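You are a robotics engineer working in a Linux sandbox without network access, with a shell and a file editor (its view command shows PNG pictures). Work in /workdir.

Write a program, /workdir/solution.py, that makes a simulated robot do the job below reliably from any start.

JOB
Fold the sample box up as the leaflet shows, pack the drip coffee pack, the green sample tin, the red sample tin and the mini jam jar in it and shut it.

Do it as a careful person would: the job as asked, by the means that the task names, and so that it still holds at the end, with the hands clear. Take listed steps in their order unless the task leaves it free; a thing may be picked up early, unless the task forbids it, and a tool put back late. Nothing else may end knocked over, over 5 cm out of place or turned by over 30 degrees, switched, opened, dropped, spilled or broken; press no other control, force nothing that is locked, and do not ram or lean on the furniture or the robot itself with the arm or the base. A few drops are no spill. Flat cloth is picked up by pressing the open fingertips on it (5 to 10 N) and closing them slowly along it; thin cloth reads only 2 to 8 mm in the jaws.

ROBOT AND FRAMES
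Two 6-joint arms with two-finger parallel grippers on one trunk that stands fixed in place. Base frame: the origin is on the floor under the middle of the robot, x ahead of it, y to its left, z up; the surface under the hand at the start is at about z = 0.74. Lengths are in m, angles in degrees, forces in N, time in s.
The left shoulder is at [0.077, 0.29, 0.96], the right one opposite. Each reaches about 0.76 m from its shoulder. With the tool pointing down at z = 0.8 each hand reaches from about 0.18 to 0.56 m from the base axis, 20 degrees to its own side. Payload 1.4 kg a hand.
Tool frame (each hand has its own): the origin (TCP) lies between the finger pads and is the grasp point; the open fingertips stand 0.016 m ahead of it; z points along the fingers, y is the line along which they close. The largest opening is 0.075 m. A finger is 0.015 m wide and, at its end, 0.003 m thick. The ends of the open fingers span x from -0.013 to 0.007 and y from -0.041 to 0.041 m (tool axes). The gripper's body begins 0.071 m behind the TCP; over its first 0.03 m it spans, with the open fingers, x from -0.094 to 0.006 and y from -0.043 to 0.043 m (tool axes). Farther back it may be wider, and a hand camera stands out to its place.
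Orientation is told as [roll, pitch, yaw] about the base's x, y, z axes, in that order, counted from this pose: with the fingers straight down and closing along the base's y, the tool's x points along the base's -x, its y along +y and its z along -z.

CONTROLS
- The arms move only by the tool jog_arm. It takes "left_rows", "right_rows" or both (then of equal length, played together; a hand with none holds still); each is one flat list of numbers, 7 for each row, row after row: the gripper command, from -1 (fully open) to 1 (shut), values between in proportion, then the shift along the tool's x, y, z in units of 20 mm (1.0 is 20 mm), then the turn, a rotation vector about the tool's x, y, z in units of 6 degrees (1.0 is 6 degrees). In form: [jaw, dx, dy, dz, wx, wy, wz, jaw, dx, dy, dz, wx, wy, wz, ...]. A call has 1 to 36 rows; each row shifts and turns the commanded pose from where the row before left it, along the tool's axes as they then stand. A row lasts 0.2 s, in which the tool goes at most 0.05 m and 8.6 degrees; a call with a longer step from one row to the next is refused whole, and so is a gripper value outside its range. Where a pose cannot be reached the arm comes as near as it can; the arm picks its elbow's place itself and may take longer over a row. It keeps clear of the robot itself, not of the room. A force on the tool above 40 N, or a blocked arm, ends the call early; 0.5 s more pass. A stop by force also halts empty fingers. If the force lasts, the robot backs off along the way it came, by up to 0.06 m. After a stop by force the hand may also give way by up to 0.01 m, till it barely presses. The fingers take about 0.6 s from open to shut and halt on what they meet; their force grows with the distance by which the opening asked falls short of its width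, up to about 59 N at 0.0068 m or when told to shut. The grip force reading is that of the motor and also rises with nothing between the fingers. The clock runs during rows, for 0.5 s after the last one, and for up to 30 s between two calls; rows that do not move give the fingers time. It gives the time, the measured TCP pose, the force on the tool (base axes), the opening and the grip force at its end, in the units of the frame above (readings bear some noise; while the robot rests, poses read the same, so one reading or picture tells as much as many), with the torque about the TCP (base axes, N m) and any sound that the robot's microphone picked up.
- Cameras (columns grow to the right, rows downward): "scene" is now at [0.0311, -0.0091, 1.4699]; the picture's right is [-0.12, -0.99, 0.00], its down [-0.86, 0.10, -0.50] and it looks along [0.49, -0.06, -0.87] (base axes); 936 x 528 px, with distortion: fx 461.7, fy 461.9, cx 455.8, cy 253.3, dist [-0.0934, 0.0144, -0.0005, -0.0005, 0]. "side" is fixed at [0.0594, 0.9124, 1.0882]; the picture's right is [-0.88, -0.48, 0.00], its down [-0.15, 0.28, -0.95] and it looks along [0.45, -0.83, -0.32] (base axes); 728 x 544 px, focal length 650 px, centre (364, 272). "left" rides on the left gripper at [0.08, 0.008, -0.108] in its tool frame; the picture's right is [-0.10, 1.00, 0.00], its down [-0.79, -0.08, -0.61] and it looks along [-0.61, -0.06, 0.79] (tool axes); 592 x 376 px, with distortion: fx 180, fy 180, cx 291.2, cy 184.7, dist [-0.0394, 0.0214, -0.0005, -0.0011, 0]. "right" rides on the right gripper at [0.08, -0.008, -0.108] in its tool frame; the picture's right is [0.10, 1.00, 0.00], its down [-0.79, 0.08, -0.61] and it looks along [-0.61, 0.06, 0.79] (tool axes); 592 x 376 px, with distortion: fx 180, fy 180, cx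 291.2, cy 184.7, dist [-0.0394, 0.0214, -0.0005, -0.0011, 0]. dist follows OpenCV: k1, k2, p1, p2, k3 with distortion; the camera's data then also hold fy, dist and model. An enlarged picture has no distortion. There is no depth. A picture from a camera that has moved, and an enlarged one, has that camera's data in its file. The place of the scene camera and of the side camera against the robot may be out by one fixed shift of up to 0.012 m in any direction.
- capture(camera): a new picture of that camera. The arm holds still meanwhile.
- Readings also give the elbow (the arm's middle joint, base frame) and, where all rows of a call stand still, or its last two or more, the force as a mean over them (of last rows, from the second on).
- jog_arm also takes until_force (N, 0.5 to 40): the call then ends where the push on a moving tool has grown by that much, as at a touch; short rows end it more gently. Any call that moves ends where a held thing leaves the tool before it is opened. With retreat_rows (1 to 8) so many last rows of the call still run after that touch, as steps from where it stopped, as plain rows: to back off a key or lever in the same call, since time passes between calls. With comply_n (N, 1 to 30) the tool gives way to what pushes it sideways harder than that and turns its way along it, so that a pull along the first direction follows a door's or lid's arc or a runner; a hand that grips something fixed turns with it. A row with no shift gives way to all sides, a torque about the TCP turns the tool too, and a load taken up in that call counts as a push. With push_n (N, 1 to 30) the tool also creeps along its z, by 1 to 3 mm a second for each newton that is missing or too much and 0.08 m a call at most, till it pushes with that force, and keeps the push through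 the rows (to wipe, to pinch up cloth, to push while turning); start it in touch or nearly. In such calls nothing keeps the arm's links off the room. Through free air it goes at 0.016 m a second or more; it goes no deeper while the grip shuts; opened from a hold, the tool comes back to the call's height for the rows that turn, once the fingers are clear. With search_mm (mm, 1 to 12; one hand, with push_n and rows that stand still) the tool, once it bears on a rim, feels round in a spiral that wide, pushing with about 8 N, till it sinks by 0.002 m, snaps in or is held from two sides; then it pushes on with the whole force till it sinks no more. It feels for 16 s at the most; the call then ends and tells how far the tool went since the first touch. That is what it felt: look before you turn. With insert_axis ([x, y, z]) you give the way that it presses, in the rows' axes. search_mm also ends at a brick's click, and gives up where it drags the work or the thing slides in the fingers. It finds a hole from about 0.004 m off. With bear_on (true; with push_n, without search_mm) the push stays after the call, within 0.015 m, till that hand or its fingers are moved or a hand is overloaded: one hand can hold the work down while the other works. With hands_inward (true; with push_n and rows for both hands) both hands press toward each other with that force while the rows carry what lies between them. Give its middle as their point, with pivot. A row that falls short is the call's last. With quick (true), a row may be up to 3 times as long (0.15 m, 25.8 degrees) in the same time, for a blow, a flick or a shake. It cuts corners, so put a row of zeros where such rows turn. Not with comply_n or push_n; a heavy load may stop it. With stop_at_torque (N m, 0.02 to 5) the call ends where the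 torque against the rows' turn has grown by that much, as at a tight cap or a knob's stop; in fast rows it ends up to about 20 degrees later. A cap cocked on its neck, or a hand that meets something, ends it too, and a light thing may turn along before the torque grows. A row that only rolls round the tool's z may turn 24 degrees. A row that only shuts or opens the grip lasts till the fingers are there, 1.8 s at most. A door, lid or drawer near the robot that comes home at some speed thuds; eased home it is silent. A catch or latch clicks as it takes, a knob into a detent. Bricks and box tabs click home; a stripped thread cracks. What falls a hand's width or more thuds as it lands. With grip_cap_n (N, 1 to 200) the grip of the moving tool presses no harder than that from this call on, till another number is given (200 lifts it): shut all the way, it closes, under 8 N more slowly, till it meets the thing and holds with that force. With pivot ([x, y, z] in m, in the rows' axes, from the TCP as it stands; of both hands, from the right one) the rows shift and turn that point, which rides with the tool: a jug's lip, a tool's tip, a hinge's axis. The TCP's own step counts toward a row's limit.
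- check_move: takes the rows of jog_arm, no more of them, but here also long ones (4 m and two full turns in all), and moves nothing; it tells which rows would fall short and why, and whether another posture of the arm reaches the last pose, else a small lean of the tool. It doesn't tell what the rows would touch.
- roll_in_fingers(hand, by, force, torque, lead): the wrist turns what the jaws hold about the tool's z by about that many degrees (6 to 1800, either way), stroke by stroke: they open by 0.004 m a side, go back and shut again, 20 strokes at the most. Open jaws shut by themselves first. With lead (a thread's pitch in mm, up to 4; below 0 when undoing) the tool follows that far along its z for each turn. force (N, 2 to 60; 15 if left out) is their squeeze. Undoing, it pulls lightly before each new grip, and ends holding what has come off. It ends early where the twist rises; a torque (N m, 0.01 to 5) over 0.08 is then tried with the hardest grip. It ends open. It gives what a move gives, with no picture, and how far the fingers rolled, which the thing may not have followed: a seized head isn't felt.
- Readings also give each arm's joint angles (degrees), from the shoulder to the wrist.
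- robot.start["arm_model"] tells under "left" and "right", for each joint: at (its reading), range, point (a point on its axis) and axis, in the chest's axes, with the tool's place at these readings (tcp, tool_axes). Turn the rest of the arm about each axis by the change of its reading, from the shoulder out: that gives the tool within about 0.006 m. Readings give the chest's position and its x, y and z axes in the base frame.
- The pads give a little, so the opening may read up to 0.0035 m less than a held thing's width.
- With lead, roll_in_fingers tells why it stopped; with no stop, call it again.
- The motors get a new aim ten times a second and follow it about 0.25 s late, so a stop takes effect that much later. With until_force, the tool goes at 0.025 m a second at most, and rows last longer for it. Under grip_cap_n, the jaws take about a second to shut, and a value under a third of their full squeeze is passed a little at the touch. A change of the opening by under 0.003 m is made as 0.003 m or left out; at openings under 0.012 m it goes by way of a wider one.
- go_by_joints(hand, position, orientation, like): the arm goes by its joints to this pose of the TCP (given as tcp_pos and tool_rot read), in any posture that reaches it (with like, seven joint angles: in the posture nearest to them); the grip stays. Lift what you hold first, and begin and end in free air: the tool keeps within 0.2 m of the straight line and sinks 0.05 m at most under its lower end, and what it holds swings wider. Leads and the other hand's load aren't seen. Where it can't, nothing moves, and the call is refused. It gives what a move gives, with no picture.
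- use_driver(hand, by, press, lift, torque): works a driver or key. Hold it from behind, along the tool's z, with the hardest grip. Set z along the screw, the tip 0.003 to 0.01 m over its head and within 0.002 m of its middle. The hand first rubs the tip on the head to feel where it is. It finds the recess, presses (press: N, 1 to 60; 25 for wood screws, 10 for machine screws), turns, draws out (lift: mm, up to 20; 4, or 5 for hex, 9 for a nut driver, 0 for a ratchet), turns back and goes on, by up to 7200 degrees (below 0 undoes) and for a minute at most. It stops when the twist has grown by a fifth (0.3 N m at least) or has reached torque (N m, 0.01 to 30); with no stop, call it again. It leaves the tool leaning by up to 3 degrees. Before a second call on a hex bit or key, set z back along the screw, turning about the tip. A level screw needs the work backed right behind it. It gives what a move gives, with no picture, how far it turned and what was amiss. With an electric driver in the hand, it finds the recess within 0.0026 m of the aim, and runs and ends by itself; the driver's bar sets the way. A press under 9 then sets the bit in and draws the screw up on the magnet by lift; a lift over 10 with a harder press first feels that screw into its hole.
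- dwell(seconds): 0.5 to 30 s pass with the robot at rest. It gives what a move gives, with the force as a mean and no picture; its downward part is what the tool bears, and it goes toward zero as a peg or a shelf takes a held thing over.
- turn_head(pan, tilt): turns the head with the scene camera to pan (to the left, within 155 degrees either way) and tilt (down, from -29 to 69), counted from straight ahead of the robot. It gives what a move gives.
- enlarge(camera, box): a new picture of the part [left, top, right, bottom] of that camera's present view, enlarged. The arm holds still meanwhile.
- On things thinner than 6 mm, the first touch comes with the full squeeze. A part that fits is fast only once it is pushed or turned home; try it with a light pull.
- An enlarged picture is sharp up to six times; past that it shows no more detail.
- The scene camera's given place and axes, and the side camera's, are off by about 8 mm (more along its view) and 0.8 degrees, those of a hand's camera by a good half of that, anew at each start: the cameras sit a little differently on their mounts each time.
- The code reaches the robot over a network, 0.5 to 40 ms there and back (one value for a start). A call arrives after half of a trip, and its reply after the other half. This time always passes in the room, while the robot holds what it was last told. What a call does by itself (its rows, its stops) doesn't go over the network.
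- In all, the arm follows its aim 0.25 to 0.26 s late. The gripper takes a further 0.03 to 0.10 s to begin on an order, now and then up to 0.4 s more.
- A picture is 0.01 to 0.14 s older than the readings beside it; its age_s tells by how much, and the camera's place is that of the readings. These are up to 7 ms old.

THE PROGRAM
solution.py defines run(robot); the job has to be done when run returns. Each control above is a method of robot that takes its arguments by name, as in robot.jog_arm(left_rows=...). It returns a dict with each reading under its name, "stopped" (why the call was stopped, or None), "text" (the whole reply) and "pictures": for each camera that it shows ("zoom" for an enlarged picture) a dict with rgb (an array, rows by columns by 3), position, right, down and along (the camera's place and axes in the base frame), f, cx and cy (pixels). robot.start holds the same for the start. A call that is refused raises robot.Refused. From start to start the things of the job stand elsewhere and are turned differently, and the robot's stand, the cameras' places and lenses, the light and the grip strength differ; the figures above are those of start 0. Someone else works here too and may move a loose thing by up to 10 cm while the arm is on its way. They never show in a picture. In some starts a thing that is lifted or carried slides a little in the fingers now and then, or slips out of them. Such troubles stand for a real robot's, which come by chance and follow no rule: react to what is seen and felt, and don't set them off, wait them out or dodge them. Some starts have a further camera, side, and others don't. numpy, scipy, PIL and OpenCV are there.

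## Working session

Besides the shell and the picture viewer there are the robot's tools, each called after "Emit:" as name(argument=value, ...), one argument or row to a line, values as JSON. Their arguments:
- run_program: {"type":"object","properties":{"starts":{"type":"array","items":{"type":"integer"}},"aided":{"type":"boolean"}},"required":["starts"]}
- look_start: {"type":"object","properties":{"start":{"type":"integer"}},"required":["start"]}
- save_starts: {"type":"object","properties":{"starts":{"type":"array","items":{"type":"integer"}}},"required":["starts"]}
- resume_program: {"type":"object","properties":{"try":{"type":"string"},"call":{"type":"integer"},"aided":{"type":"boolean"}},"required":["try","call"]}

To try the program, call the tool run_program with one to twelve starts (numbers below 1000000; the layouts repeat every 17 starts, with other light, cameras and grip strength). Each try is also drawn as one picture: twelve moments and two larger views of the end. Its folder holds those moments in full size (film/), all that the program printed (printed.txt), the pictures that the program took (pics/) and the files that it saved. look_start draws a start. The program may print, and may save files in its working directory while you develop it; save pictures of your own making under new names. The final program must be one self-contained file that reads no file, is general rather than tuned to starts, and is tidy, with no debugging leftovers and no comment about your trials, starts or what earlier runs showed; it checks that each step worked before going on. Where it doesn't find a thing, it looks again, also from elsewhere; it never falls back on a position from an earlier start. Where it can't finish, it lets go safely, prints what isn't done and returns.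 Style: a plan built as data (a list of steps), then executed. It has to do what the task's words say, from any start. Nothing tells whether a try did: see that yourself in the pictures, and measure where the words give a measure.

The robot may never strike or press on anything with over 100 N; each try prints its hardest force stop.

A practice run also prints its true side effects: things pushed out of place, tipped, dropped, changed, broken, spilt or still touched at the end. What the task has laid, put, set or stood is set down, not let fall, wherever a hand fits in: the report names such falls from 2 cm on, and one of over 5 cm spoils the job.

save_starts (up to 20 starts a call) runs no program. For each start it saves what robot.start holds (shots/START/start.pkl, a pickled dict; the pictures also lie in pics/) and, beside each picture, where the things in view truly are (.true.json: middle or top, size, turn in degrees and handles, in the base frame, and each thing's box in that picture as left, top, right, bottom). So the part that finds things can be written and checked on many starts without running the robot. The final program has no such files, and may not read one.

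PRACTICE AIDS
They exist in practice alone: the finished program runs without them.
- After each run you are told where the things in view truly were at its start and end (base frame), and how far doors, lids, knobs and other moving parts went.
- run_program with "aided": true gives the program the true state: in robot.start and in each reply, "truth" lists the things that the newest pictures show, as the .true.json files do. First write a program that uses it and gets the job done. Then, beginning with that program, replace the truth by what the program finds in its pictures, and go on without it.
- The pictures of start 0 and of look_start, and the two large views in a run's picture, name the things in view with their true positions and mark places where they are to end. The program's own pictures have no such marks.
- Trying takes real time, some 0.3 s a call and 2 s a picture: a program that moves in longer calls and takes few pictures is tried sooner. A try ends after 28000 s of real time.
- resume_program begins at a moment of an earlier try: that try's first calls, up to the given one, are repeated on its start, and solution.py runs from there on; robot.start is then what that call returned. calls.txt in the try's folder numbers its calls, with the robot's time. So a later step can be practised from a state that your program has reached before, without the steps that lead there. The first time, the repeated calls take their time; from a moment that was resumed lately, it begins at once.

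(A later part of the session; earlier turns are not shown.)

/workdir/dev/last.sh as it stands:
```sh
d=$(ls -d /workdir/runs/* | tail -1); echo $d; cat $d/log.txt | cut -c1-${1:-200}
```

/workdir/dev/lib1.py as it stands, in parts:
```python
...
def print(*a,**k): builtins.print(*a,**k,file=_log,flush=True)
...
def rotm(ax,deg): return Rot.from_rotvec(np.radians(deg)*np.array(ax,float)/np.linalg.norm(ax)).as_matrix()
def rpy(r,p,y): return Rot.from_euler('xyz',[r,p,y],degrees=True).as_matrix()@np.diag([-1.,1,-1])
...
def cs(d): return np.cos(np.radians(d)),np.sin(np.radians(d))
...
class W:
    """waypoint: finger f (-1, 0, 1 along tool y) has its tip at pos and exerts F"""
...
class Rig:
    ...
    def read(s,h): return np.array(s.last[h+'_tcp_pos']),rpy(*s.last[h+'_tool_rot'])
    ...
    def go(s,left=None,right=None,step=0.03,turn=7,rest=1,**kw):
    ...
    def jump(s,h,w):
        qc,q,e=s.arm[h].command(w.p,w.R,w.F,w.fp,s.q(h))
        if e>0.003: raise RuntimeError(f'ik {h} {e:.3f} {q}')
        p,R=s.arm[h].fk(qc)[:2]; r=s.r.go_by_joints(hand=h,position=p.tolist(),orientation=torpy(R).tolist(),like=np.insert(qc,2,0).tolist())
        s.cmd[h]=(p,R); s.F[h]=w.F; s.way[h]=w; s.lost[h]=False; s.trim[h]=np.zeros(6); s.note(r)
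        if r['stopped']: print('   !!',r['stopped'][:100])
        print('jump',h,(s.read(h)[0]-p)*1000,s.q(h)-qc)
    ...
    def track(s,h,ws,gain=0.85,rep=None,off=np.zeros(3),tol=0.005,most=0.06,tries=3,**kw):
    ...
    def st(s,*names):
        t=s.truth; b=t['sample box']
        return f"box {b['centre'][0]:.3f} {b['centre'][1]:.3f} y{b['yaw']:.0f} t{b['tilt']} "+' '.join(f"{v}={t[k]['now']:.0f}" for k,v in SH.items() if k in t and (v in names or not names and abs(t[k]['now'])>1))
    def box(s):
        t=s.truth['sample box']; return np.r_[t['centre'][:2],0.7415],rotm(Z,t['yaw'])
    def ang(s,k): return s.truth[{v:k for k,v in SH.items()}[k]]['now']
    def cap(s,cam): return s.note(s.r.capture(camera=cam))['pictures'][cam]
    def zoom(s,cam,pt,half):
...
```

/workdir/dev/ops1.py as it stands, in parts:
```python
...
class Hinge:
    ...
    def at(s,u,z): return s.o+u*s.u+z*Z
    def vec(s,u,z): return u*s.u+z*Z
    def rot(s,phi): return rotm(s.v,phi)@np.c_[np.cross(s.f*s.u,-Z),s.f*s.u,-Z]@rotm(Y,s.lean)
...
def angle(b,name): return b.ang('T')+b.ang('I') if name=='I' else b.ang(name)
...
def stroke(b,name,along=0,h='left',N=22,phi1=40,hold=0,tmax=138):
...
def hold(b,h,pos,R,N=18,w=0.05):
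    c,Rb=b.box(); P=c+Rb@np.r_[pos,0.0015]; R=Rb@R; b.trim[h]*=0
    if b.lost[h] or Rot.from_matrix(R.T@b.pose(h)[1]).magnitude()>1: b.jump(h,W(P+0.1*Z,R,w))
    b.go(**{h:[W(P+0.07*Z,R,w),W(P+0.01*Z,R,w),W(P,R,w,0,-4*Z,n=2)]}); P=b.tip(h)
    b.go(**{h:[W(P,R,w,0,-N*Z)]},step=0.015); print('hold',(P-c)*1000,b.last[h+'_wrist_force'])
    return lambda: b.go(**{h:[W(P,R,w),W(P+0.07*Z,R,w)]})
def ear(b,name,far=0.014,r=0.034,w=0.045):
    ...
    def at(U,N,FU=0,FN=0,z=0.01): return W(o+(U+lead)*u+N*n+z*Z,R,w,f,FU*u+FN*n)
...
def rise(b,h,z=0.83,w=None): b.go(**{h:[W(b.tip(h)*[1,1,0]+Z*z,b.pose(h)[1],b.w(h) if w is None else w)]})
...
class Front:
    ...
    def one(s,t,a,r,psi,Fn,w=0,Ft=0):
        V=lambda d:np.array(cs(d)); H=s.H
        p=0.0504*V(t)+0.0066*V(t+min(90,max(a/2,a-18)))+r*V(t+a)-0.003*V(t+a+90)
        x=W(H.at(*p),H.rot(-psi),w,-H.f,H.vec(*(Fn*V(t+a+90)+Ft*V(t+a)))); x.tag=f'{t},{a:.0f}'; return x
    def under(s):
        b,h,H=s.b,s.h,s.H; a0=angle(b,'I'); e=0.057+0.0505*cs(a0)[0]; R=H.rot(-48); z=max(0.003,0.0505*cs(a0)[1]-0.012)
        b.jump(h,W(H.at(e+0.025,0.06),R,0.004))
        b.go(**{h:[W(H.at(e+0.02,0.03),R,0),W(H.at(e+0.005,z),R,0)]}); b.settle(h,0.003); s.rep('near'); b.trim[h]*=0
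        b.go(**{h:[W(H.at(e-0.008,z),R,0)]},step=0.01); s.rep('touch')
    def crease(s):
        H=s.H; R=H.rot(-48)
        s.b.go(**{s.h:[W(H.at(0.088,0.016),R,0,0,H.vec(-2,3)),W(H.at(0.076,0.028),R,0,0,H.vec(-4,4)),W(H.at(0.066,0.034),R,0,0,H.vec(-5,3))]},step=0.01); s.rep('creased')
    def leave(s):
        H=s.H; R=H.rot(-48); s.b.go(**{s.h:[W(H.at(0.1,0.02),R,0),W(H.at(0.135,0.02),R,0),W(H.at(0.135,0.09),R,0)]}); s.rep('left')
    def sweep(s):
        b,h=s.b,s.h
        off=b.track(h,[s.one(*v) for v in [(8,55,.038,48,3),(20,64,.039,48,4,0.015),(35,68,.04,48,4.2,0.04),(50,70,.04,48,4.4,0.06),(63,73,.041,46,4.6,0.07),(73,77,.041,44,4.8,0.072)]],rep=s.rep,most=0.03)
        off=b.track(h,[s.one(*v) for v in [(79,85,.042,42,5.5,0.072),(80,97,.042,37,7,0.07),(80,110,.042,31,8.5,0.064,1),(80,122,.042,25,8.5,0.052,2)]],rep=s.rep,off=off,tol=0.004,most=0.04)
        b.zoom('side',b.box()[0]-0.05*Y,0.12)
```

```bash
cd /workdir; sh dev/last.sh 160 | grep -v "^jump\| near \[" | head -50
```

```text
/workdir/runs/058_start12
resumed /workdir/runs/057_start12/rec.pkl (0.0, 32)
223 creased [56. 48.] [56. 48.] [-10.  14.] 0 45  t0 L=74 R=76 LFe=-1 RFe=-1 F=2 T=65 I=15 [0. 0.]
225 left [135.  88.] [135.  88.] [-0. -2.] 0 46  t0 L=74 R=76 LFe=-1 RFe=-1 F=1 T=30 I=4 [0. 0.]
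232 90 [ 7.9  8.5 14.5] box 0.397 0.185 y-1 t0 R=91 RFe=1
233 120 [-10.7   8.   17.3] box 0.397 0.185 y-1 t0 R=92 RFe=1
235 off [30.6 25.6 65.7] box 0.392 0.182 y-5 t0 R=80 RFe=1
240 90 [25.4  3.2  7. ] box 0.392 0.182 y-5 t0 L=91 LFe=1
242 120 [22.4  2.   7. ] box 0.392 0.182 y-5 t0 L=92 LFe=1
244 off [29.7 24.1 65.5] box 0.396 0.180 y-2 t0 L=79 LFe=1
box 0.396 0.180 y-2 t0 L=79 R=80 LFe=1 RFe=1 LBe=66 RBe=65 T=27 I=4
247 touch [94. 15.] [94. 15.] [2. 1.] 0 46 2 t0 L=79 R=80 LFe=1 RFe=1 F=0 T=26 I=2 [0. 0.]
249 8,55 [74. 44.] [74. 44.] [-1. -0.] 0 46 2 t0 L=79 R=80 LFe=1 RFe=1 F=2 T=54 I=10 [0. 0.]
249 20,64 [59. 55.] [69. 45.] [ 2. -6.] 15 0 2 t0 L=79 R=80 LFe=1 RFe=1 F=2 T=72 I=13 [1. 0.]
250 20,64 [53. 68.] [63. 56.] [-4.  6.] 15 1 2 t0 L=79 R=80 LFe=1 RFe=1 F=2 T=68 I=11 [-1.  6.]
251 20,64 [53. 67.] [63. 56.] [-4.  5.] 15 1 2 t0 L=79 R=80 LFe=1 RFe=1 F=2 T=68 I=11 [3. 1.]
252 35,68 [38. 76.] [65. 45.] [2. 0.] 40 1 2 t0 L=79 R=80 LFe=1 RFe=1 F=2 T=64 I=10 [ 6. -4.]
253 50,70 [23. 67.] [65. 24.] [  9. -14.] 60 1 2 t0 L=79 R=80 LFe=1 RFe=1 F=1 T=50 I=7 [ 4. -4.]
253 50,70 [20. 66.] [64. 24.] [  7. -16.] 60 1 2 t0 L=79 R=80 LFe=1 RFe=1 F=2 T=50 I=7 [-4.  7.]
254 50,70 [19. 72.] [63. 31.] [ 5. -9.] 60 1 2 t0 L=79 R=80 LFe=1 RFe=1 F=2 T=57 I=7 [-9. 20.]
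255 63,73 [ 1. 76.] [54. 32.] [ 9. -5.] 70 1 3 t0 L=79 R=80 LFe=1 RFe=1 F=2 T=72 I=10 [-13.  26.]
256 63,73 [-2. 77.] [51. 32.] [ 5. -5.] 70 1 3 t0 L=79 R=80 LFe=1 RFe=1 F=2 T=79 I=10 [-17.  24.]
257 63,73 [-5. 76.] [48. 31.] [ 3. -6.] 70 1 3 t0 L=79 R=80 LFe=1 RFe=1 F=2 T=86 I=10 [-17.  24.]
258 73,77 [-17.  70.] [38. 28.] [ 6. -6.] 70 1 3 t0 L=79 R=80 LFe=1 RFe=1 F=-0 T=112 I=11 [-17.  24.]
258 73,77 [-19.  70.] [36. 27.] [ 5. -7.] 70 1 3 t0 L=79 R=80 LFe=1 RFe=1 F=-0 T=117 I=11 [-18.  23.]
259 73,77 [-19.  69.] [36. 26.] [ 5. -7.] 70 1 3 t0 L=79 R=80 LFe=1 RFe=1 F=-0 T=117 I=11 [-17.  23.]
260 79,85 [-28.  60.] [28. 20.] [ 7. -8.] 70 0 3 t0 L=79 R=80 LFe=1 RFe=1 F=-0 T=142 I=11 [-17.  24.]
261 79,85 [-30.  61.] [28. 22.] [ 6. -7.] 70 0 3 t0 L=79 R=80 LFe=1 RFe=1 F=-0 T=140 I=10 [-23.  30.]
262 79,85 [-30.  60.] [28. 22.] [ 6. -7.] 70 0 3 t0 L=79 R=80 LFe=1 RFe=1 F=-0 T=140 I=9 [-24.  31.]
262 80,97 [-35.  53.] [25. 18.] [ 4. -5.] 69 0 3 t0 L=79 R=80 LFe=1 RFe=1 F=-0 T=148 I=9 [-24.  31.]
263 80,97 [-35.  51.] [25. 17.] [ 4. -6.] 69 0 3 t0 L=79 R=80 LFe=1 RFe=1 F=-0 T=151 I=9 [-24.  31.]
264 80,97 [-35.  52.] [25. 18.] [ 4. -5.] 69 0 3 t0 L=79 R=80 LFe=1 RFe=1 F=-0 T=151 I=9 [-24.  31.]
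265 80,110 [-35.  43.] [23. 17.] [ 4. -4.] 64 0 3 t0 L=79 R=80 LFe=1 RFe=1 F=-0 T=154 I=9 [-24.  31.]
266 80,110 [-36.  42.] [23. 16.] [ 3. -5.] 64 0 3 t0 L=79 R=80 LFe=1 RFe=1 F=-0 T=156 I=9 [-25.  30.]
266 80,110 [-36.  42.] [23. 16.] [ 3. -5.] 64 0 3 t0 L=79 R=80 LFe=1 RFe=1 F=-0 T=158 I=9 [-24.  30.]
268 80,122 [-29.  32.] [21. 17.] [ 9. -6.] 52 0 3 t0 L=79 R=80 LFe=1 RFe=1 F=-0 T=157 I=9 [-24.  30.]
268 80,122 [-29.  31.] [21. 16.] [ 9. -7.] 52 0 3 t0 L=79 R=80 LFe=1 RFe=1 F=-0 T=158 I=9 [-26.  29.]
269 80,122 [-30.  31.] [20. 16.] [ 8. -7.] 52 0 3 t0 L=79 R=80 LFe=1 RFe=1 F=-0 T=158 I=9 [-27.  28.]
```

```bash
cd /workdir; awk 'NR>=106 && NR<=113' runs/058_start12/calls.txt | paste - - - -
cat > /tmp/body.py <<'E'
def run(robot):
    b=Rig(robot,'/workdir/runs/021_start12/cal.pkl')
    up=hold(b,'left',(0.01,0.05),rotm(X,-10)@rpy(0,0,0),N=20,w=0.02)
    ear(b,'RFe'); ear(b,'LFe'); up()
    b.go(right=[W([0.3,-0.2,0.9],rpy(0,0,30))]); b.cap('left'); print(b.st())
    H=Hinge(b,'I',-0.01); b.jump('left',W(H.at(0.02,0.09),H.rot(0))); b.cap('left')
    stroke(b,'I',-0.01,phi1=31); rise(b,'left',0.82); print(b.st())
    if angle(b,'I')<4 or b.ang('LFe')<40: return
    up=hold(b,'left',(-0.005,-0.108),rotm(X,-25)@rpy(0,-10,0),N=20,w=0.0)
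    f=Front(b); f.under(); f.crease(); f.leave(); up()
    up=hold(b,'left',(0.01,0.03),rotm(X,-10)@rpy(0,0,0),N=20,w=0.02)
E
cat dev/lib1.py dev/ops1.py /tmp/body.py > solution.py
```

```text
106 188.6 s jog_arm	107 190.6 s jog_arm	108 192.7 s jog_arm	109 195.4 s jog_arm
110 195.5 s capture	111 196.7 s go_by_joints	112 196.8 s capture	113 197.9 s jog_arm
```

Emit:
resume_program(
  try="058_start12",
  call=110,
  aided=true,
)

```text
start 12: the program ran to its end; ended at 262 s after 40 calls; force stops 0; side effects: sb box is still touched; picture: runs/059_start12/film.png
truly, at the start (base frame, m): sample box middle [0.353, 0.104, 0.741], turned 1.0 degrees; drip coffee pack middle [0.291, -0.306, 0.754], turned -16.0 degrees; sample box inside top [0.353, 0.105, 0.743], turned 1.0 degrees; sample tin middle [0.35, -0.15, 0.754], turned 6.0 degrees; sample tin middle [0.428, -0.322, 0.754], turned -27.0 degrees; mini jam jar middle [0.236, -0.138, 0.757], turned -81.0 degrees; sample box left front ear middle [0.244, -0.004, 0.741], turned to -0.0 degrees (shut 90.0, open 0.0); sample box left side middle [0.242, 0.101, 0.741], turned to 0.0 degrees (shut 90.0, open 0.0); sample box front wall middle [0.356, -0.001, 0.741], turned to -0.0 degrees (shut 90.0, open 0.0); sample box wall top middle [0.356, -0.029, 0.741], turned to -0.0 degrees (shut 90.0, open 0.0); sample box inner wall middle [0.357, -0.057, 0.741], turned to -0.0 degrees (shut 90.0, open 0.0); sample box left back ear middle [0.24, 0.205, 0.741], turned to 0.0 degrees (shut 90.0, open 0.0); sample box back wall middle [0.351, 0.208, 0.741], turned to -0.0 degrees (shut 90.0, open 0.0); sample box right front ear middle [0.467, 0.001, 0.741], turned to -0.0 degrees (shut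 90.0, open 0.0); sample box right side middle [0.465, 0.106, 0.741], turned to 0.0 degrees (shut 90.0, open 0.0); sample box right back ear middle [0.463, 0.21, 0.741], turned to 0.0 degrees (shut 90.0, open 0.0)
truly, at the end (base frame, m): sample box middle [0.4, 0.173, 0.741], turned 1.0 degrees; drip coffee pack middle [0.291, -0.306, 0.754], turned -16.0 degrees; sample box inside top [0.4, 0.175, 0.743], turned 1.0 degrees; sample tin middle [0.35, -0.15, 0.754], turned 6.0 degrees; sample tin middle [0.428, -0.322, 0.754], turned -27.0 degrees; mini jam jar middle [0.236, -0.138, 0.757], turned -81.0 degrees; sample box back wall middle [0.398, 0.278, 0.742], turned to 0.1 degrees (shut 90.0, open 0.0); sample box right back ear middle [0.466, 0.264, 0.771], turned to 60.3 degrees (shut 90.0, open 0.0); sample box right side middle [0.492, 0.175, 0.766], turned to 78.7 degrees (shut 90.0, open 0.0); sample box left back ear middle [0.332, 0.259, 0.771], turned to 66.5 degrees (shut 90.0, open 0.0); sample box left side middle [0.309, 0.171, 0.766], turned to 78.5 degrees (shut 90.0, open 0.0); sample box inner wall middle [0.404, 0.017, 0.758], turned to 5.7 degrees (shut 90.0, open 0.0); sample box right front ear middle [0.469, 0.085, 0.771], turned to 60.7 degrees (shut 90.0, open 0.0); sample box front wall middle [0.403, 0.069, 0.742], turned to 0.0 degrees (shut 90.0, open 0.0); sample box wall top middle [0.403, 0.041, 0.743], turned to 26.3 degrees (shut 90.0, open 0.0); sample box left front ear middle [0.337, 0.083, 0.771], turned to 63.4 degrees (shut 90.0, open 0.0)
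truly, parts that move: sample box left front ear turns from 90 (shut) to 0 (open) degrees: -0 at the start, -1 to 125 on the way, 63.4 at the end; sample box left side turns from 90 (shut) to 0 (open) degrees: 0 at the start, 0 to 84.2 on the way, 78.5 at the end; sample box front wall turns from 90 (shut) to 0 (open) degrees: -0 at the start, -0 to 9.2 on the way, 0 at the end; sample box wall top turns from 90 (shut) to 0 (open) degrees: -0 at the start, -0.2 to 57.7 on the way, 26.3 at the end; sample box inner wall turns from 90 (shut) to 0 (open) degrees: -0 at the start, -0 to 17.9 on the way, 5.7 at the end; sample box left back ear turns from 90 (shut) to 0 (open) degrees: 0 at the start, -1.1 to 130.9 on the way, 66.5 at the end; sample box back wall turns from 90 (shut) to 0 (open) degrees: -0 at the start, -0.2 to 0.1 on the way, 0.1 at the end; sample box right front ear turns from 90 (shut) to 0 (open) degrees: -0 at the start, -1.2 to 121.3 on the way, 60.7 at the end
```

```bash
cd /workdir; sh dev/last.sh 160 | grep -v "^jump\| near \[" | head -50; tail -1 runs/059_start12/calls.txt
```

```text
/workdir/runs/059_start12
resumed /workdir/runs/057_start12/rec.pkl (0.09999999999999432, 16)
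hold [ 9.2 52.9  5.5] [-2.6, -1.3, 19.1]
208 90 [-9.2 32.7 17.3] box 0.400 0.180 y1 t0 R=79 RFe=95
210 120 [-26.   31.1  17.9] box 0.400 0.180 y1 t0 R=79 RFe=121
212 off [27.3 32.7 64.9] box 0.400 0.180 y1 t0 R=79 RFe=61
217 90 [-8.1 36.5 15.6] box 0.400 0.180 y1 t0 L=84 LFe=98
218 120 [-23.1  32.9  16.2] box 0.400 0.180 y1 t0 L=84 LFe=125
220 off [28.1 27.  66.5] box 0.400 0.180 y1 t0 L=78 LFe=64
box 0.400 0.180 y1 t0 L=78 R=79 LFe=64 RFe=61 LBe=67 RBe=60
232 I press 17 [-16.3   4. ] [58.1  2. ] 25 74.4 0.0 box 0.400 0.180 y1 t0 F=-0 T=-0 I=0
234 shut 72 [-15.3   3.4] [55.5  1.1] 23 70.8 8.0 box 0.400 0.179 y1 t0 F=-0 T=0 I=0
237 roll 43 68 [-11.5   4.6] [41.7 36.4] 20 62.0 7.4 box 0.400 0.179 y1 t0 F=-0 T=25 I=18
240 off [-13.   12.3] [61.8 17.3] 0 75.0 0.1 box 0.400 0.179 y1 t0 F=0 T=7 I=3
box 0.400 0.179 y1 t0 L=78 R=79 LFe=64 RFe=61 LBe=67 RBe=60 T=7 I=3
hold [  -3.6 -106.7   12.5] [0.8, -0.7, 16.6]
250 touch [104.   3.] [104.   3.] [ 5. -0.] 0 43  t0 L=78 R=79 LFe=63 RFe=61 F=0 T=7 I=3 [0. 0.]
253 creased [59. 44.] [59. 44.] [-7. 10.] 0 43  t0 L=78 R=79 LFe=63 RFe=61 F=9 T=58 I=17 [0. 0.]
255 left [136.  84.] [136.  84.] [ 1. -6.] 0 44  t0 L=78 R=79 LFe=63 RFe=61 F=0 T=26 I=6 [0. 0.]
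hold [10.3 29.8  5.5] [0.5, -0.3, 20.2]
150 261.5 s jog_arm
```

```bash
cd /workdir; cat > /tmp/body.py <<'E'
def run(robot):
    b=Rig(robot,'/workdir/runs/021_start12/cal.pkl')
    f=Front(b); f.under(); f.sweep()
E
cat dev/lib1.py dev/ops1.py /tmp/body.py > solution.py
```

```text
(no output)
```

Emit:
resume_program(
  try="059_start12",
  call=150,
  aided=true,
)

```text
start 12: the program ran to its end; ended at 276 s after 16 calls; force stops 0; side effects: sb box inner is still touched; picture: runs/060_start12/film.png
truly, at the start (base frame, m): sample box middle [0.353, 0.104, 0.741], turned 1.0 degrees; drip coffee pack middle [0.291, -0.306, 0.754], turned -16.0 degrees; sample box inside top [0.353, 0.105, 0.743], turned 1.0 degrees; sample tin middle [0.35, -0.15, 0.754], turned 6.0 degrees; sample tin middle [0.428, -0.322, 0.754], turned -27.0 degrees; mini jam jar middle [0.236, -0.138, 0.757], turned -81.0 degrees; sample box left front ear middle [0.244, -0.004, 0.741], turned to -0.0 degrees (shut 90.0, open 0.0); sample box left side middle [0.242, 0.101, 0.741], turned to 0.0 degrees (shut 90.0, open 0.0); sample box front wall middle [0.356, -0.001, 0.741], turned to -0.0 degrees (shut 90.0, open 0.0); sample box wall top middle [0.356, -0.029, 0.741], turned to -0.0 degrees (shut 90.0, open 0.0); sample box inner wall middle [0.357, -0.057, 0.741], turned to -0.0 degrees (shut 90.0, open 0.0); sample box left back ear middle [0.24, 0.205, 0.741], turned to 0.0 degrees (shut 90.0, open 0.0); sample box back wall middle [0.351, 0.208, 0.741], turned to -0.0 degrees (shut 90.0, open 0.0); sample box right front ear middle [0.467, 0.001, 0.741], turned to -0.0 degrees (shut 90.0, open 0.0); sample box right side middle [0.465,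 0.106, 0.741], turned to 0.0 degrees (shut 90.0, open 0.0); sample box right back ear middle [0.463, 0.21, 0.741], turned to 0.0 degrees (shut 90.0, open 0.0)
truly, at the end (base frame, m): sample box middle [0.402, 0.18, 0.741], turned 1.0 degrees; drip coffee pack middle [0.291, -0.306, 0.754], turned -16.0 degrees; sample box inside top [0.402, 0.182, 0.743], turned 1.0 degrees; sample tin middle [0.35, -0.15, 0.754], turned 6.0 degrees; sample tin middle [0.428, -0.322, 0.754], turned -27.0 degrees; mini jam jar middle [0.236, -0.138, 0.757], turned -81.0 degrees; sample box left front ear middle [0.344, 0.106, 0.768], turned to 95.2 degrees (shut 90.0, open 0.0); sample box wall top middle [0.403, 0.103, 0.793], turned to 73.6 degrees (shut 90.0, open 0.0); sample box inner wall middle [0.402, 0.131, 0.796], turned to 12.1 degrees (shut 90.0, open 0.0); sample box front wall middle [0.403, 0.1, 0.767], turned to 88.8 degrees (shut 90.0, open 0.0); sample box back wall middle [0.4, 0.284, 0.741], turned to 0.0 degrees (shut 90.0, open 0.0); sample box left side middle [0.314, 0.178, 0.767], turned to 86.2 degrees (shut 90.0, open 0.0); sample box right side middle [0.49, 0.181, 0.767], turned to 86.7 degrees (shut 90.0, open 0.0); sample box right back ear middle [0.464, 0.27, 0.768], turned to 60.3 degrees (shut 90.0, open 0.0); sample box left back ear middle [0.338, 0.266, 0.768], turned to 66.4 degrees (shut 90.0, open 0.0); sample box lid middle [0.399, 0.383, 0.741], turned to -0.0 degrees (shut 90.0, open 0.0)
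truly, parts that move: sample box left front ear turns from 90 (shut) to 0 (open) degrees: -0 at the start, -1 to 125.5 on the way, 95.2 at the end; sample box left side turns from 90 (shut) to 0 (open) degrees: 0 at the start, 0 to 86.2 on the way, 86.2 at the end; sample box front wall turns from 90 (shut) to 0 (open) degrees: -0 at the start, -0 to 90.5 on the way, 88.8 at the end; sample box wall top turns from 90 (shut) to 0 (open) degrees: -0 at the start, -0.2 to 73.6 on the way, 73.6 at the end; sample box inner wall turns from 90 (shut) to 0 (open) degrees: -0 at the start, -0 to 17.9 on the way, 12.1 at the end; sample box left back ear turns from 90 (shut) to 0 (open) degrees: 0 at the start, 0 to 66.7 on the way, 66.4 at the end; sample box back wall turns from 90 (shut) to 0 (open) degrees: -0 at the start, -0.1 to 0.1 on the way, 0 at the end; sample box right front ear turns from 90 (shut) to 0 (open) degrees: -0 at the start, -1.2 to 125.2 on the way, 93.7 at the end
```

```bash
cd /workdir; sh dev/last.sh 160 | grep -v "^jump\| near \[" | head -50; tail -1 runs/060_start12/calls.txt
```

```text
/workdir/runs/060_start12
resumed /workdir/runs/059_start12/rec.pkl (0.0, 40)
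265 touch [93. 17.] [93. 17.] [1. 2.] 0 44  t0 L=78 R=79 LFe=63 RFe=61 F=0 T=26 I=6 [0. 0.]
266 8,55 [71. 47.] [71. 47.] [-4.  3.] 0 43  t0 L=78 R=79 LFe=63 RFe=61 F=14 T=41 I=9 [0. 0.]
267 20,64 [57. 61.] [67. 49.] [ 0. -1.] 15 0  t0 L=78 R=78 LFe=63 RFe=61 F=26 T=44 I=10 [ 3. -3.]
268 35,68 [38. 73.] [65. 43.] [ 2. -3.] 40 0  t0 L=74 R=72 LFe=66 RFe=64 F=36 T=52 I=12 [ 3. -2.]
269 50,70 [14. 82.] [54. 38.] [0. 1.] 60 0  t0 L=71 R=69 LFe=70 RFe=68 F=46 T=60 I=15 [1. 0.]
270 63,73 [-6. 79.] [43. 30.] [ 2. -2.] 70 0  t0 L=71 R=71 LFe=76 RFe=75 F=55 T=69 I=15 [ 1. -0.]
271 73,77 [-23.  76.] [27. 28.] [ 1. -0.] 70 1  t0 L=72 R=72 LFe=92 RFe=91 F=68 T=68 I=15 [-1.  2.]
272 79,85 [-37.  70.] [15. 23.] [-2.  2.] 70 2  t0 L=74 R=74 LFe=109 RFe=109 F=80 T=68 I=15 [-1.  2.]
273 80,97 [-48.  63.] [ 7. 19.] [-9.  6.] 70 3  t0 L=80 R=80 LFe=126 RFe=125 F=90 T=68 I=15 [ 0. -0.]
274 80,97 [-47.  63.] [ 7. 18.] [-8.  5.] 70 3  t0 L=80 R=80 LFe=125 RFe=125 F=90 T=68 I=15 [ 8. -5.]
274 80,97 [-44.  62.] [10. 17.] [-5.  5.] 70 4  t0 L=80 R=80 LFe=122 RFe=122 F=87 T=71 I=16 [ 15. -10.]
   !! stopped in row 2 (right hand): the arm was blocked (hand on something outside); the commanded pose i
276 80,110 [-52.  62.] [-2. 22.] [-12.  15.] 64 0  t0 L=86 R=87 LFe=95 RFe=94 F=89 T=74 I=12 [ 18. -14.]
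166 275.8 s enlarge
```

```bash
cd /workdir; python - <<'E'
s=open('dev/ops1.py').read()
old=s[s.index("    def sweep(s):"):]
new='''    def sweep(s):
        b,h=s.b,s.h
        s.off=b.track(h,[s.one(*v) for v in [(10,52,.038,48,3),(22,56,.039,48,3.8,0.015),(35,65,.04,48,4,0.04),(48,73,.04,46,4,0.055),(60,79,.04,38,4,0.065),(71,82,.04,26,4.3,0.07)]],rep=s.rep,most=0.03)
    def two(s,t,a,r,Fz,gap=0):
        V=lambda d:np.array(cs(d)); H=s.H; psi=90-t
        p=0.0504*V(t)+0.0066*V(t+min(90,a-18))+r*V(t+a)-0.003*V(t+a+90); w=(V(t-90)@-p)+0.0015+gap
        x=W(H.at(*p),H.rot(-psi),w,-H.f,H.vec(0,-Fz)); x.tag=f'{t},{a} w{w*1000:.0f}'; return x
    def capture(s):
        b,h=s.b,s.h
        off=b.track(h,[s.one(*v) for v in [(78,87,.04,14,5.5,0.07),(81,97,.04,9,8,0.062)]]+[s.two(*v) for v in [(83,110,.04,9,0.004),(85,124,.04,8),(87,140,.039,5),(89,158,.037,3),(90,176,.035,1)]],rep=s.rep,off=s.off,tol=0.004,most=0.03,tries=2,grip_cap_n=200)
        b.zoom('side',b.box()[0]-0.05*Y,0.12)
'''
s=s.replace(old,new)
open('dev/ops1.py','w').write(s)
E
cat > /tmp/body.py <<'E'
def run(robot):
    b=Rig(robot,'/workdir/runs/021_start12/cal.pkl')
    f=Front(b); f.under(); f.sweep(); f.capture()
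E
cat dev/lib1.py dev/ops1.py /tmp/body.py > solution.py
```

```text
(no output)
```

Emit:
resume_program(
  try="059_start12",
  call=150,
  aided=true,
)

```text
start 12: the program ran to its end; ended at 284 s after 25 calls; force stops 0; side effects: sb box is still touched; sb box front is still touched; sb box inner is still touched; picture: runs/061_start12/film.png
truly, at the start (base frame, m): sample box middle [0.353, 0.104, 0.741], turned 1.0 degrees; drip coffee pack middle [0.291, -0.306, 0.754], turned -16.0 degrees; sample box inside top [0.353, 0.105, 0.743], turned 1.0 degrees; sample tin middle [0.35, -0.15, 0.754], turned 6.0 degrees; sample tin middle [0.428, -0.322, 0.754], turned -27.0 degrees; mini jam jar middle [0.236, -0.138, 0.757], turned -81.0 degrees; sample box left front ear middle [0.244, -0.004, 0.741], turned to -0.0 degrees (shut 90.0, open 0.0); sample box left side middle [0.242, 0.101, 0.741], turned to 0.0 degrees (shut 90.0, open 0.0); sample box front wall middle [0.356, -0.001, 0.741], turned to -0.0 degrees (shut 90.0, open 0.0); sample box wall top middle [0.356, -0.029, 0.741], turned to -0.0 degrees (shut 90.0, open 0.0); sample box inner wall middle [0.357, -0.057, 0.741], turned to -0.0 degrees (shut 90.0, open 0.0); sample box left back ear middle [0.24, 0.205, 0.741], turned to 0.0 degrees (shut 90.0, open 0.0); sample box back wall middle [0.351, 0.208, 0.741], turned to -0.0 degrees (shut 90.0, open 0.0); sample box right front ear middle [0.467, 0.001, 0.741], turned to -0.0 degrees (shut 90.0, open 0.0); sample box right side middle [0.465, 0.106, 0.741], turned to 0.0 degrees (shut 90.0, open 0.0); sample box right back ear middle [0.463, 0.21, 0.741], turned to 0.0 degrees (shut 90.0, open 0.0)
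truly, at the end (base frame, m): sample box middle [0.401, 0.174, 0.741], turned 1.0 degrees; drip coffee pack middle [0.291, -0.306, 0.754], turned -16.0 degrees; sample box inside top [0.401, 0.176, 0.743], turned 1.0 degrees; sample tin middle [0.35, -0.15, 0.754], turned 6.0 degrees; sample tin middle [0.428, -0.322, 0.754], turned -27.0 degrees; mini jam jar middle [0.236, -0.138, 0.757], turned -81.0 degrees; sample box left front ear middle [0.342, 0.112, 0.765], turned to 120.7 degrees (shut 90.0, open 0.0); sample box inner wall middle [0.402, 0.12, 0.79], turned to 111.5 degrees (shut 90.0, open 0.0); sample box wall top middle [0.402, 0.096, 0.795], turned to -2.8 degrees (shut 90.0, open 0.0); sample box front wall middle [0.402, 0.096, 0.767], turned to 91.5 degrees (shut 90.0, open 0.0); sample box back wall middle [0.399, 0.279, 0.741], turned to 0.0 degrees (shut 90.0, open 0.0); sample box right back ear middle [0.46, 0.265, 0.766], turned to 60.3 degrees (shut 90.0, open 0.0); sample box left side middle [0.315, 0.173, 0.767], turned to 92.3 degrees (shut 90.0, open 0.0); sample box right side middle [0.486, 0.176, 0.767], turned to 91.9 degrees (shut 90.0, open 0.0); sample box left back ear middle [0.339, 0.26, 0.765], turned to 66.5 degrees (shut 90.0, open 0.0); sample box right front ear middle [0.462, 0.114, 0.766], turned to 119.4 degrees (shut 90.0, open 0.0)
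truly, parts that move: sample box left front ear turns from 90 (shut) to 0 (open) degrees: -0 at the start, -0 to 133.8 on the way, 120.7 at the end; sample box left side turns from 90 (shut) to 0 (open) degrees: 0 at the start, 0 to 92.3 on the way, 92.3 at the end; sample box front wall turns from 90 (shut) to 0 (open) degrees: -0 at the start, -0 to 92.6 on the way, 91.5 at the end; sample box wall top turns from 90 (shut) to 0 (open) degrees: -0 at the start, -2.8 to 74.7 on the way, -2.8 at the end; sample box inner wall turns from 90 (shut) to 0 (open) degrees: -0 at the start, -0 to 111.5 on the way, 111.5 at the end; sample box left back ear turns from 90 (shut) to 0 (open) degrees: 0 at the start, 0 to 66.5 on the way, 66.5 at the end; sample box back wall turns from 90 (shut) to 0 (open) degrees: -0 at the start, -0 to 0.1 on the way, 0 at the end; sample box right front ear turns from 90 (shut) to 0 (open) degrees: -0 at the start, -0 to 132.1 on the way, 119.4 at the end
```

```bash
cd /workdir; sh dev/last.sh 160 | grep -v "^jump\| near \[" | head -50; tail -1 runs/061_start12/calls.txt
```

```text
/workdir/runs/061_start12
resumed /workdir/runs/060_start12/rec.pkl (0.0, 0)
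265 touch [93. 16.] [93. 16.] [1. 1.] 0 44  t0 L=78 R=79 LFe=63 RFe=61 F=0 T=26 I=6 [0. 0.]
266 10,52 [71. 48.] [71. 48.] [-4.  3.] 0 43  t0 L=78 R=79 LFe=63 RFe=61 F=14 T=40 I=9 [0. 0.]
267 22,56 [60. 61.] [70. 50.] [-1. -1.] 15 0  t0 L=78 R=78 LFe=63 RFe=61 F=25 T=42 I=10 [ 3. -2.]
268 35,65 [40. 72.] [66. 43.] [ 2. -3.] 40 0  t0 L=75 R=74 LFe=65 RFe=64 F=34 T=53 I=13 [ 4. -2.]
269 48,73 [18. 78.] [56. 39.] [ 3. -2.] 55 0  t0 L=72 R=70 LFe=68 RFe=67 F=43 T=63 I=15 [2. 1.]
270 60,79 [-5. 76.] [46. 37.] [ 1. -2.] 65 0  t0 L=71 R=71 LFe=77 RFe=77 F=55 T=71 I=15 [-1.  2.]
271 71,82 [-24.  75.] [38. 44.] [-2.  2.] 70 1  t0 L=71 R=72 LFe=96 RFe=95 F=71 T=69 I=14 [-2.  4.]
272 78,87 [-37.  69.] [30. 51.] [-4.  3.] 70 1  t0 L=74 R=75 LFe=113 RFe=113 F=82 T=68 I=14 [-0.  2.]
273 78,87 [-38.  69.] [29. 51.] [-5.  3.] 70 1  t0 L=75 R=75 LFe=115 RFe=114 F=83 T=68 I=14 [ 3. -1.]
274 81,97 [-46.  62.] [15. 49.] [-7.  5.] 62 1  t0 L=80 R=81 LFe=127 RFe=127 F=90 T=69 I=15 [ 8. -4.]
275 81,97 [-47.  60.] [13. 46.] [-9.  4.] 62 2  t0 L=82 R=83 LFe=131 RFe=130 F=93 T=69 I=16 [14. -8.]
276 83,110 w51 [-47.  55.] [ 4. 44.] [-7. 10.] 52 2  t0 L=87 R=87 LFe=131 RFe=130 F=92 T=73 I=17 [ 22. -11.]
277 83,110 w51 [-47.  55.] [ 3. 44.] [-7. 10.] 51 2  t0 L=88 R=88 LFe=132 RFe=130 F=92 T=74 I=18 [ 24. -17.]
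278 85,124 w43 [-45.  52.] [-0. 43.] [-6. 18.] 46 13  t0 L=91 R=91 LFe=134 RFe=132 F=92 T=75 I=20 [ 22. -20.]
278 85,124 w43 [-45.  51.] [-0. 43.] [-7. 17.] 46 13  t0 L=91 R=91 LFe=134 RFe=132 F=92 T=75 I=20 [ 19. -23.]
280 87,140 w35 [-43.  49.] [-1. 43.] [-10.  25.] 42 42  t0 L=92 R=91 LFe=132 RFe=130 F=92 T=54 I=46 [ 16. -25.]
280 87,140 w35 [-43.  50.] [-2. 44.] [-10.  26.] 42 39  t0 L=92 R=92 LFe=131 RFe=130 F=92 T=52 I=49 [ 14. -27.]
282 89,158 w25 [-40.  48.] [-2. 43.] [-17.  30.] 39 59  t0 L=92 R=92 LFe=127 RFe=125 F=92 T=25 I=81 [ 13. -27.]
282 89,158 w25 [-39.  48.] [-1. 43.] [-16.  30.] 38 60  t0 L=92 R=92 LFe=125 RFe=124 F=92 T=17 I=90 [ 14. -27.]
283 90,176 w14 [-37.  47.] [-1. 43.] [-25.  32.] 36 60  t0 L=92 R=92 LFe=123 RFe=122 F=92 T=10 I=98 [ 14. -27.]
284 90,176 w14 [-35.  48.] [-1. 44.] [-23.  32.] 35 59  t0 L=92 R=92 LFe=121 RFe=120 F=92 T=-2 I=111 [ 16. -25.]
175 284.0 s enlarge
```

```bash
cd /workdir; python - <<'E'
s=open('dev/ops1.py').read()
s=s.replace("(48,73,.04,46,4,0.055),(60,79,.04,38,4,0.065),(71,82,.04,26,4.3,0.07)]","(46,74,.041,42,4,0.055),(55,84,.042,30,4,0.07)]")
old=s[s.index("    def capture(s):"):]
new='''    def press(s,u,z,psi,w,Fz,Fu=0):
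        H=s.H; H.lean=-12; x=W(H.at(u,z),H.rot(-psi),w,-H.f,H.vec(Fu,-Fz)); x.tag=f'({u*1000:.0f},{z*1000:.0f})'; x.free=H.u; return x
    def capture(s):
        b,h=s.b,s.h
        off=b.track(h,[s.press(*v) for v in [(-.012,.07,16,.072,4.5,-1),(-.019,.061,8,.072,7,-0.5),(-.025,.054,4,.068,11),(-.031,.048,3,.06,12),(-.034,.042,3,.05,11)]],rep=s.rep,off=s.off,tol=0.003,most=0.015,tries=2)
        if b.ang('LFe')<110: b.track(h,[s.two(*v) for v in [(85,124,.04,8),(87,140,.039,5),(89,158,.037,3),(90,176,.035,1)]],rep=s.rep,off=off,tol=0.004,most=0.015,tries=2,grip_cap_n=200)
        b.zoom('side',b.box()[0]-0.05*Y,0.12)
'''
s=s.replace(old,new)
open('dev/ops1.py','w').write(s)
E
cat dev/lib1.py dev/ops1.py /tmp/body.py > solution.py;  python dev/mock.py 12 0.4 0.173
```

```text
ok 26.49999999999999
```

Emit:
resume_program(
  try="059_start12",
  call=150,
  aided=true,
)

```text
start 12: the program ran to its end; ended at 280 s after 20 calls; force stops 0; side effects: sb box is still touched; sb box front is still touched; sb box inner is still touched; picture: runs/062_start12/film.png
truly, at the start (base frame, m): sample box middle [0.353, 0.104, 0.741], turned 1.0 degrees; drip coffee pack middle [0.291, -0.306, 0.754], turned -16.0 degrees; sample box inside top [0.353, 0.105, 0.743], turned 1.0 degrees; sample tin middle [0.35, -0.15, 0.754], turned 6.0 degrees; sample tin middle [0.428, -0.322, 0.754], turned -27.0 degrees; mini jam jar middle [0.236, -0.138, 0.757], turned -81.0 degrees; sample box left front ear middle [0.244, -0.004, 0.741], turned to -0.0 degrees (shut 90.0, open 0.0); sample box left side middle [0.242, 0.101, 0.741], turned to 0.0 degrees (shut 90.0, open 0.0); sample box front wall middle [0.356, -0.001, 0.741], turned to -0.0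 degrees (shut 90.0, open 0.0); sample box wall top middle [0.356, -0.029, 0.741], turned to -0.0 degrees (shut 90.0, open 0.0); sample box inner wall middle [0.357, -0.057, 0.741], turned to -0.0 degrees (shut 90.0, open 0.0); sample box left back ear middle [0.24, 0.205, 0.741], turned to 0.0 degrees (shut 90.0, open 0.0); sample box back wall middle [0.351, 0.208, 0.741], turned to -0.0 degrees (shut 90.0, open 0.0); sample box right front ear middle [0.467, 0.001, 0.741], turned to -0.0 degrees (shut 90.0, open 0.0); sample box right side middle [0.465, 0.106, 0.741], turned to 0.0 degrees (shut 90.0, open 0.0); sample box right back ear middle [0.463, 0.21, 0.741], turned to 0.0 degrees (shut 90.0, open 0.0)
truly, at the end (base frame, m): sample box middle [0.4, 0.174, 0.741], turned 1.0 degrees; drip coffee pack middle [0.291, -0.306, 0.754], turned -16.0 degrees; sample box inside top [0.4, 0.175, 0.743], turned 1.0 degrees; sample tin middle [0.35, -0.15, 0.754], turned 6.0 degrees; sample tin middle [0.428, -0.322, 0.754], turned -27.0 degrees; mini jam jar middle [0.236, -0.138, 0.757], turned -81.0 degrees; sample box left front ear middle [0.34, 0.113, 0.766], turned to 124.1 degrees (shut 90.0, open 0.0); sample box inner wall middle [0.402, 0.114, 0.79], turned to 16.6 degrees (shut 90.0, open 0.0); sample box wall top middle [0.402, 0.086, 0.791], turned to 90.6 degrees (shut 90.0, open 0.0); sample box front wall middle [0.402, 0.089, 0.766], turned to 76.6 degrees (shut 90.0, open 0.0); sample box back wall middle [0.398, 0.278, 0.741], turned to 0.0 degrees (shut 90.0, open 0.0); sample box right back ear middle [0.461, 0.264, 0.767], turned to 60.3 degrees (shut 90.0, open 0.0); sample box right side middle [0.487, 0.175, 0.767], turned to 89.9 degrees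 (shut 90.0, open 0.0); sample box left side middle [0.315, 0.172, 0.767], turned to 92.2 degrees (shut 90.0, open 0.0); sample box left back ear middle [0.339, 0.259, 0.765], turned to 66.5 degrees (shut 90.0, open 0.0); sample box right front ear middle [0.459, 0.099, 0.767], turned to 88.8 degrees (shut 90.0, open 0.0)
truly, parts that move: sample box left front ear turns from 90 (shut) to 0 (open) degrees: -0 at the start, -0 to 124.1 on the way, 124.1 at the end; sample box left side turns from 90 (shut) to 0 (open) degrees: 0 at the start, 0 to 92.2 on the way, 92.2 at the end; sample box front wall turns from 90 (shut) to 0 (open) degrees: -0 at the start, -0 to 76.6 on the way, 76.6 at the end; sample box wall top turns from 90 (shut) to 0 (open) degrees: -0 at the start, -0 to 91.5 on the way, 90.6 at the end; sample box inner wall turns from 90 (shut) to 0 (open) degrees: -0 at the start, -0 to 16.6 on the way, 16.6 at the end; sample box left back ear turns from 90 (shut) to 0 (open) degrees: 0 at the start, 0 to 66.5 on the way, 66.5 at the end; sample box back wall turns from 90 (shut) to 0 (open) degrees: -0 at the start, -0 to 0.1 on the way, 0 at the end; sample box right front ear turns from 90 (shut) to 0 (open) degrees: -0 at the start, -0 to 99.4 on the way, 88.8 at the end
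```

```bash
cd /workdir; sh dev/last.sh 160 | grep -v "^jump\| near \[" | tail -n +6 | head -50; tail -1 runs/062_start12/calls.txt
```

```text
269 35,65 [40. 74.] [66. 45.] [ 2. -1.] 40 0  t0 L=75 R=74 LFe=65 RFe=63 F=34 T=53 I=13 [ 4. -3.]
270 46,74 [18. 75.] [58. 38.] [ 2. -5.] 55 0  t0 L=74 R=73 LFe=66 RFe=64 F=35 T=74 I=15 [ 2. -2.]
270 46,74 [18. 76.] [58. 39.] [ 2. -4.] 55 0  t0 L=74 R=73 LFe=66 RFe=64 F=35 T=74 I=15 [0. 2.]
271 55,84 [-0. 75.] [60. 41.] [ 4. -1.] 70 0  t0 L=74 R=73 LFe=73 RFe=73 F=44 T=81 I=15 [-1.  6.]
273 (-12,70) [-4. 73.] [63. 56.] [8. 3.] 70 0  t0 L=74 R=75 LFe=75 RFe=75 F=45 T=83 I=15 [-0.  7.]
274 (-12,70) [-4. 73.] [63. 56.] [8. 3.] 70 0  t0 L=74 R=75 LFe=76 RFe=75 F=45 T=83 I=15 [-0.  4.]
274 (-19,61) [-18.  69.] [50. 58.] [1. 8.] 70 0  t0 L=75 R=75 LFe=93 RFe=93 F=55 T=85 I=15 [0. 1.]
275 (-19,61) [-22.  67.] [47. 55.] [-3.  6.] 70 1  t0 L=76 R=77 LFe=100 RFe=99 F=59 T=86 I=15 [ 0. -5.]
277 (-25,54) [-40.  51.] [26. 43.] [-15.  -3.] 67 2  t0 L=92 R=90 LFe=124 RFe=89 F=76 T=92 I=15 [ -0. -10.]
278 (-31,48) [-41.  51.] [19. 45.] [-10.   3.] 60 1  t0 L=92 R=90 LFe=124 RFe=89 F=76 T=91 I=16 [ 0. -8.]
279 (-31,48) [-42.  51.] [18. 45.] [-11.   3.] 60 0  t0 L=92 R=90 LFe=124 RFe=89 F=76 T=91 I=16 [  0. -11.]
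279 (-34,42) [-42.  51.] [ 9. 46.] [-8.  9.] 52 10  t0 L=92 R=90 LFe=124 RFe=89 F=76 T=91 I=17 [  0. -14.]
280 (-34,42) [-42.  51.] [ 9. 46.] [-8.  9.] 52 10  t0 L=92 R=90 LFe=124 RFe=89 F=76 T=91 I=17 [ -0. -15.]
170 280.1 s enlarge
```

```bash
cd /workdir; python - <<'E'
s=open('dev/ops1.py').read()
s=s.replace("(46,74,.041,42,4,0.055),(55,84,.042,30,4,0.07)]","(46,72,.041,54,4,0.045)]")
old=s[s.index("    def press(s"):]
new='''    def pair(s,t,a,r,sF,Fn,M=0.28,lean=-28):
        V=lambda d:np.array(cs(d)); cr=lambda a,b:a[0]*b[1]-a[1]*b[0]; H=s.H; H.lean=lean
        p=0.0504*V(t)+0.0066*V(t+min(90,a-max(a/6,a/4-6)))+r*V(t+a)-0.002*V(t+a+90); q=sF*V(t)-0.0022*V(t+90); d=q-p; psi=-np.degrees(np.arctan2(d[1],d[0]))
        F1=Fn*V(t+a+90); F2=max(0,M-cr(p,F1))/sF*V(t+90)
        x=W(H.at(*q),H.rot(-psi),np.hypot(*d),H.f,H.vec(*(F1+F2)),T=np.cross(H.vec(*-d),H.vec(*F1))); x.tag=f'{t},{a} psi{psi:.0f} w{np.hypot(*d)*1000:.0f}'; return x
    def capture(s):
        b,h=s.b,s.h
        off=b.track(h,[s.pair(*v) for v in [(55,72,.041,.043,3.5,.25),(65,62,.041,.043,2.5,.26),(75,56,.042,.042,2,.28),(83,56,.042,.041,2,.3)]],rep=s.rep,off=s.off,tol=0.004,most=0.02,tries=2,grip_cap_n=200)
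        off=b.track(h,[s.pair(*v) for v in [(83,72,.042,.04,4,.27,-25),(83,88,.042,.039,6,.25,-20),(83,102,.042,.038,7,.25,-16),(84,116,.042,.035,8,.24,-14)]],rep=s.rep,off=off,tol=0.004,most=0.02,tries=2)
        if b.ang('LFe')<110: b.track(h,[s.two(*v) for v in [(86,128,.04,7),(88,142,.039,5),(89,158,.037,3),(90,176,.035,1)]],rep=s.rep,off=off,tol=0.004,most=0.015,tries=2,grip_cap_n=200)
        b.zoom('side',b.box()[0]-0.05*Y,0.12)
'''
s=s.replace(old,new)
open('dev/ops1.py','w').write(s)
E
cat dev/lib1.py dev/ops1.py /tmp/body.py > solution.py;  python dev/mock.py 12 0.4 0.173; cut -c1-50 /tmp/log.txt | awk '{print $2,$3,$4}' | uniq | tr '\n' ';'
```

```text
ok 28.999999999999986
right [0. 0.;near [92. 25.];touch [79. 25.];10,52 [41. 88.];10,52 [61. 62.];22,56 [51. 73.];35,65 [41. 67.];35,65 [38. 75.];46,72 [26. 67.];46,72 [18. 79.];55,72 psi64 w53;65,62 psi62 w54;75,56 psi58 w56;83,56 psi51 w56;83,72 psi38 w55;83,88 psi26 w53;83,102 psi14 w51;84,116 psi5 w47;86,128 w41 [-45.;86,128 w41 [-32.;88,142 w34 [-37.;88,142 w34 [-32.;89,158 w25 [-34.;89,158 w25 [-24.;90,176 w14 [-24.;90,176 w14 [-18.;
```

Emit:
resume_program(
  try="059_start12",
  call=150,
  aided=true,
)

```text
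start 12: the program ran to its end; ended at 280 s after 21 calls; force stops 0; side effects: sb box is still touched; sb box inner is still touched; picture: runs/063_start12/film.png
truly, at the start (base frame, m): sample box middle [0.353, 0.104, 0.741], turned 1.0 degrees; drip coffee pack middle [0.291, -0.306, 0.754], turned -16.0 degrees; sample box inside top [0.353, 0.105, 0.743], turned 1.0 degrees; sample tin middle [0.35, -0.15, 0.754], turned 6.0 degrees; sample tin middle [0.428, -0.322, 0.754], turned -27.0 degrees; mini jam jar middle [0.236, -0.138, 0.757], turned -81.0 degrees; sample box left front ear middle [0.244, -0.004, 0.741], turned to -0.0 degrees (shut 90.0, open 0.0); sample box left side middle [0.242, 0.101, 0.741], turned to 0.0 degrees (shut 90.0, open 0.0); sample box front wall middle [0.356, -0.001, 0.741], turned to -0.0 degrees (shut 90.0, open 0.0); sample box wall top middle [0.356, -0.029, 0.741], turned to -0.0 degrees (shut 90.0, open 0.0); sample box inner wall middle [0.357, -0.057, 0.741], turned to -0.0 degrees (shut 90.0, open 0.0); sample box left back ear middle [0.24, 0.205, 0.741], turned to 0.0 degrees (shut 90.0, open 0.0); sample box back wall middle [0.351, 0.208, 0.741], turned to -0.0 degrees (shut 90.0, open 0.0); sample box right front ear middle [0.467, 0.001, 0.741], turned to -0.0 degrees (shut 90.0, open 0.0); sample box right side middle [0.465, 0.106, 0.741], turned to 0.0 degrees (shut 90.0, open 0.0); sample box right back ear middle [0.463, 0.21, 0.741], turned to 0.0 degrees (shut 90.0, open 0.0)
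truly, at the end (base frame, m): sample box middle [0.4, 0.174, 0.741], turned 1.0 degrees; drip coffee pack middle [0.291, -0.306, 0.754], turned -16.0 degrees; sample box inside top [0.4, 0.175, 0.743], turned 1.0 degrees; sample tin middle [0.35, -0.15, 0.754], turned 6.0 degrees; sample tin middle [0.428, -0.322, 0.754], turned -27.0 degrees; mini jam jar middle [0.236, -0.138, 0.757], turned -81.0 degrees; sample box left front ear middle [0.341, 0.107, 0.768], turned to 111.3 degrees (shut 90.0, open 0.0); sample box inner wall middle [0.401, 0.126, 0.792], turned to 39.0 degrees (shut 90.0, open 0.0); sample box wall top middle [0.402, 0.099, 0.793], turned to 56.8 degrees (shut 90.0, open 0.0); sample box front wall middle [0.402, 0.095, 0.767], turned to 91.5 degrees (shut 90.0, open 0.0); sample box back wall middle [0.398, 0.278, 0.742], turned to 0.0 degrees (shut 90.0, open 0.0); sample box right back ear middle [0.463, 0.265, 0.768], turned to 60.3 degrees (shut 90.0, open 0.0); sample box left side middle [0.312, 0.172, 0.767], turned to 85.7 degrees (shut 90.0, open 0.0); sample box right side middle [0.489, 0.176, 0.767], turned to 85.6 degrees (shut 90.0, open 0.0); sample box left back ear middle [0.336, 0.259, 0.768], turned to 66.5 degrees (shut 90.0, open 0.0); sample box right front ear middle [0.463, 0.109, 0.769], turned to 109.6 degrees (shut 90.0, open 0.0)
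truly, parts that move: sample box left front ear turns from 90 (shut) to 0 (open) degrees: -0 at the start, -0 to 115.2 on the way, 111.3 at the end; sample box left side turns from 90 (shut) to 0 (open) degrees: 0 at the start, 0 to 85.7 on the way, 85.7 at the end; sample box front wall turns from 90 (shut) to 0 (open) degrees: -0 at the start, -0 to 93 on the way, 91.5 at the end; sample box wall top turns from 90 (shut) to 0 (open) degrees: -0 at the start, -0 to 62.2 on the way, 56.8 at the end; sample box inner wall turns from 90 (shut) to 0 (open) degrees: -0 at the start, -0 to 39 on the way, 39 at the end; sample box left back ear turns from 90 (shut) to 0 (open) degrees: 0 at the start, 0 to 66.5 on the way, 66.5 at the end; sample box back wall turns from 90 (shut) to 0 (open) degrees: -0 at the start, -0 to 0.1 on the way, 0 at the end; sample box right front ear turns from 90 (shut) to 0 (open) degrees: -0 at the start, -0 to 113.1 on the way, 109.6 at the end
```

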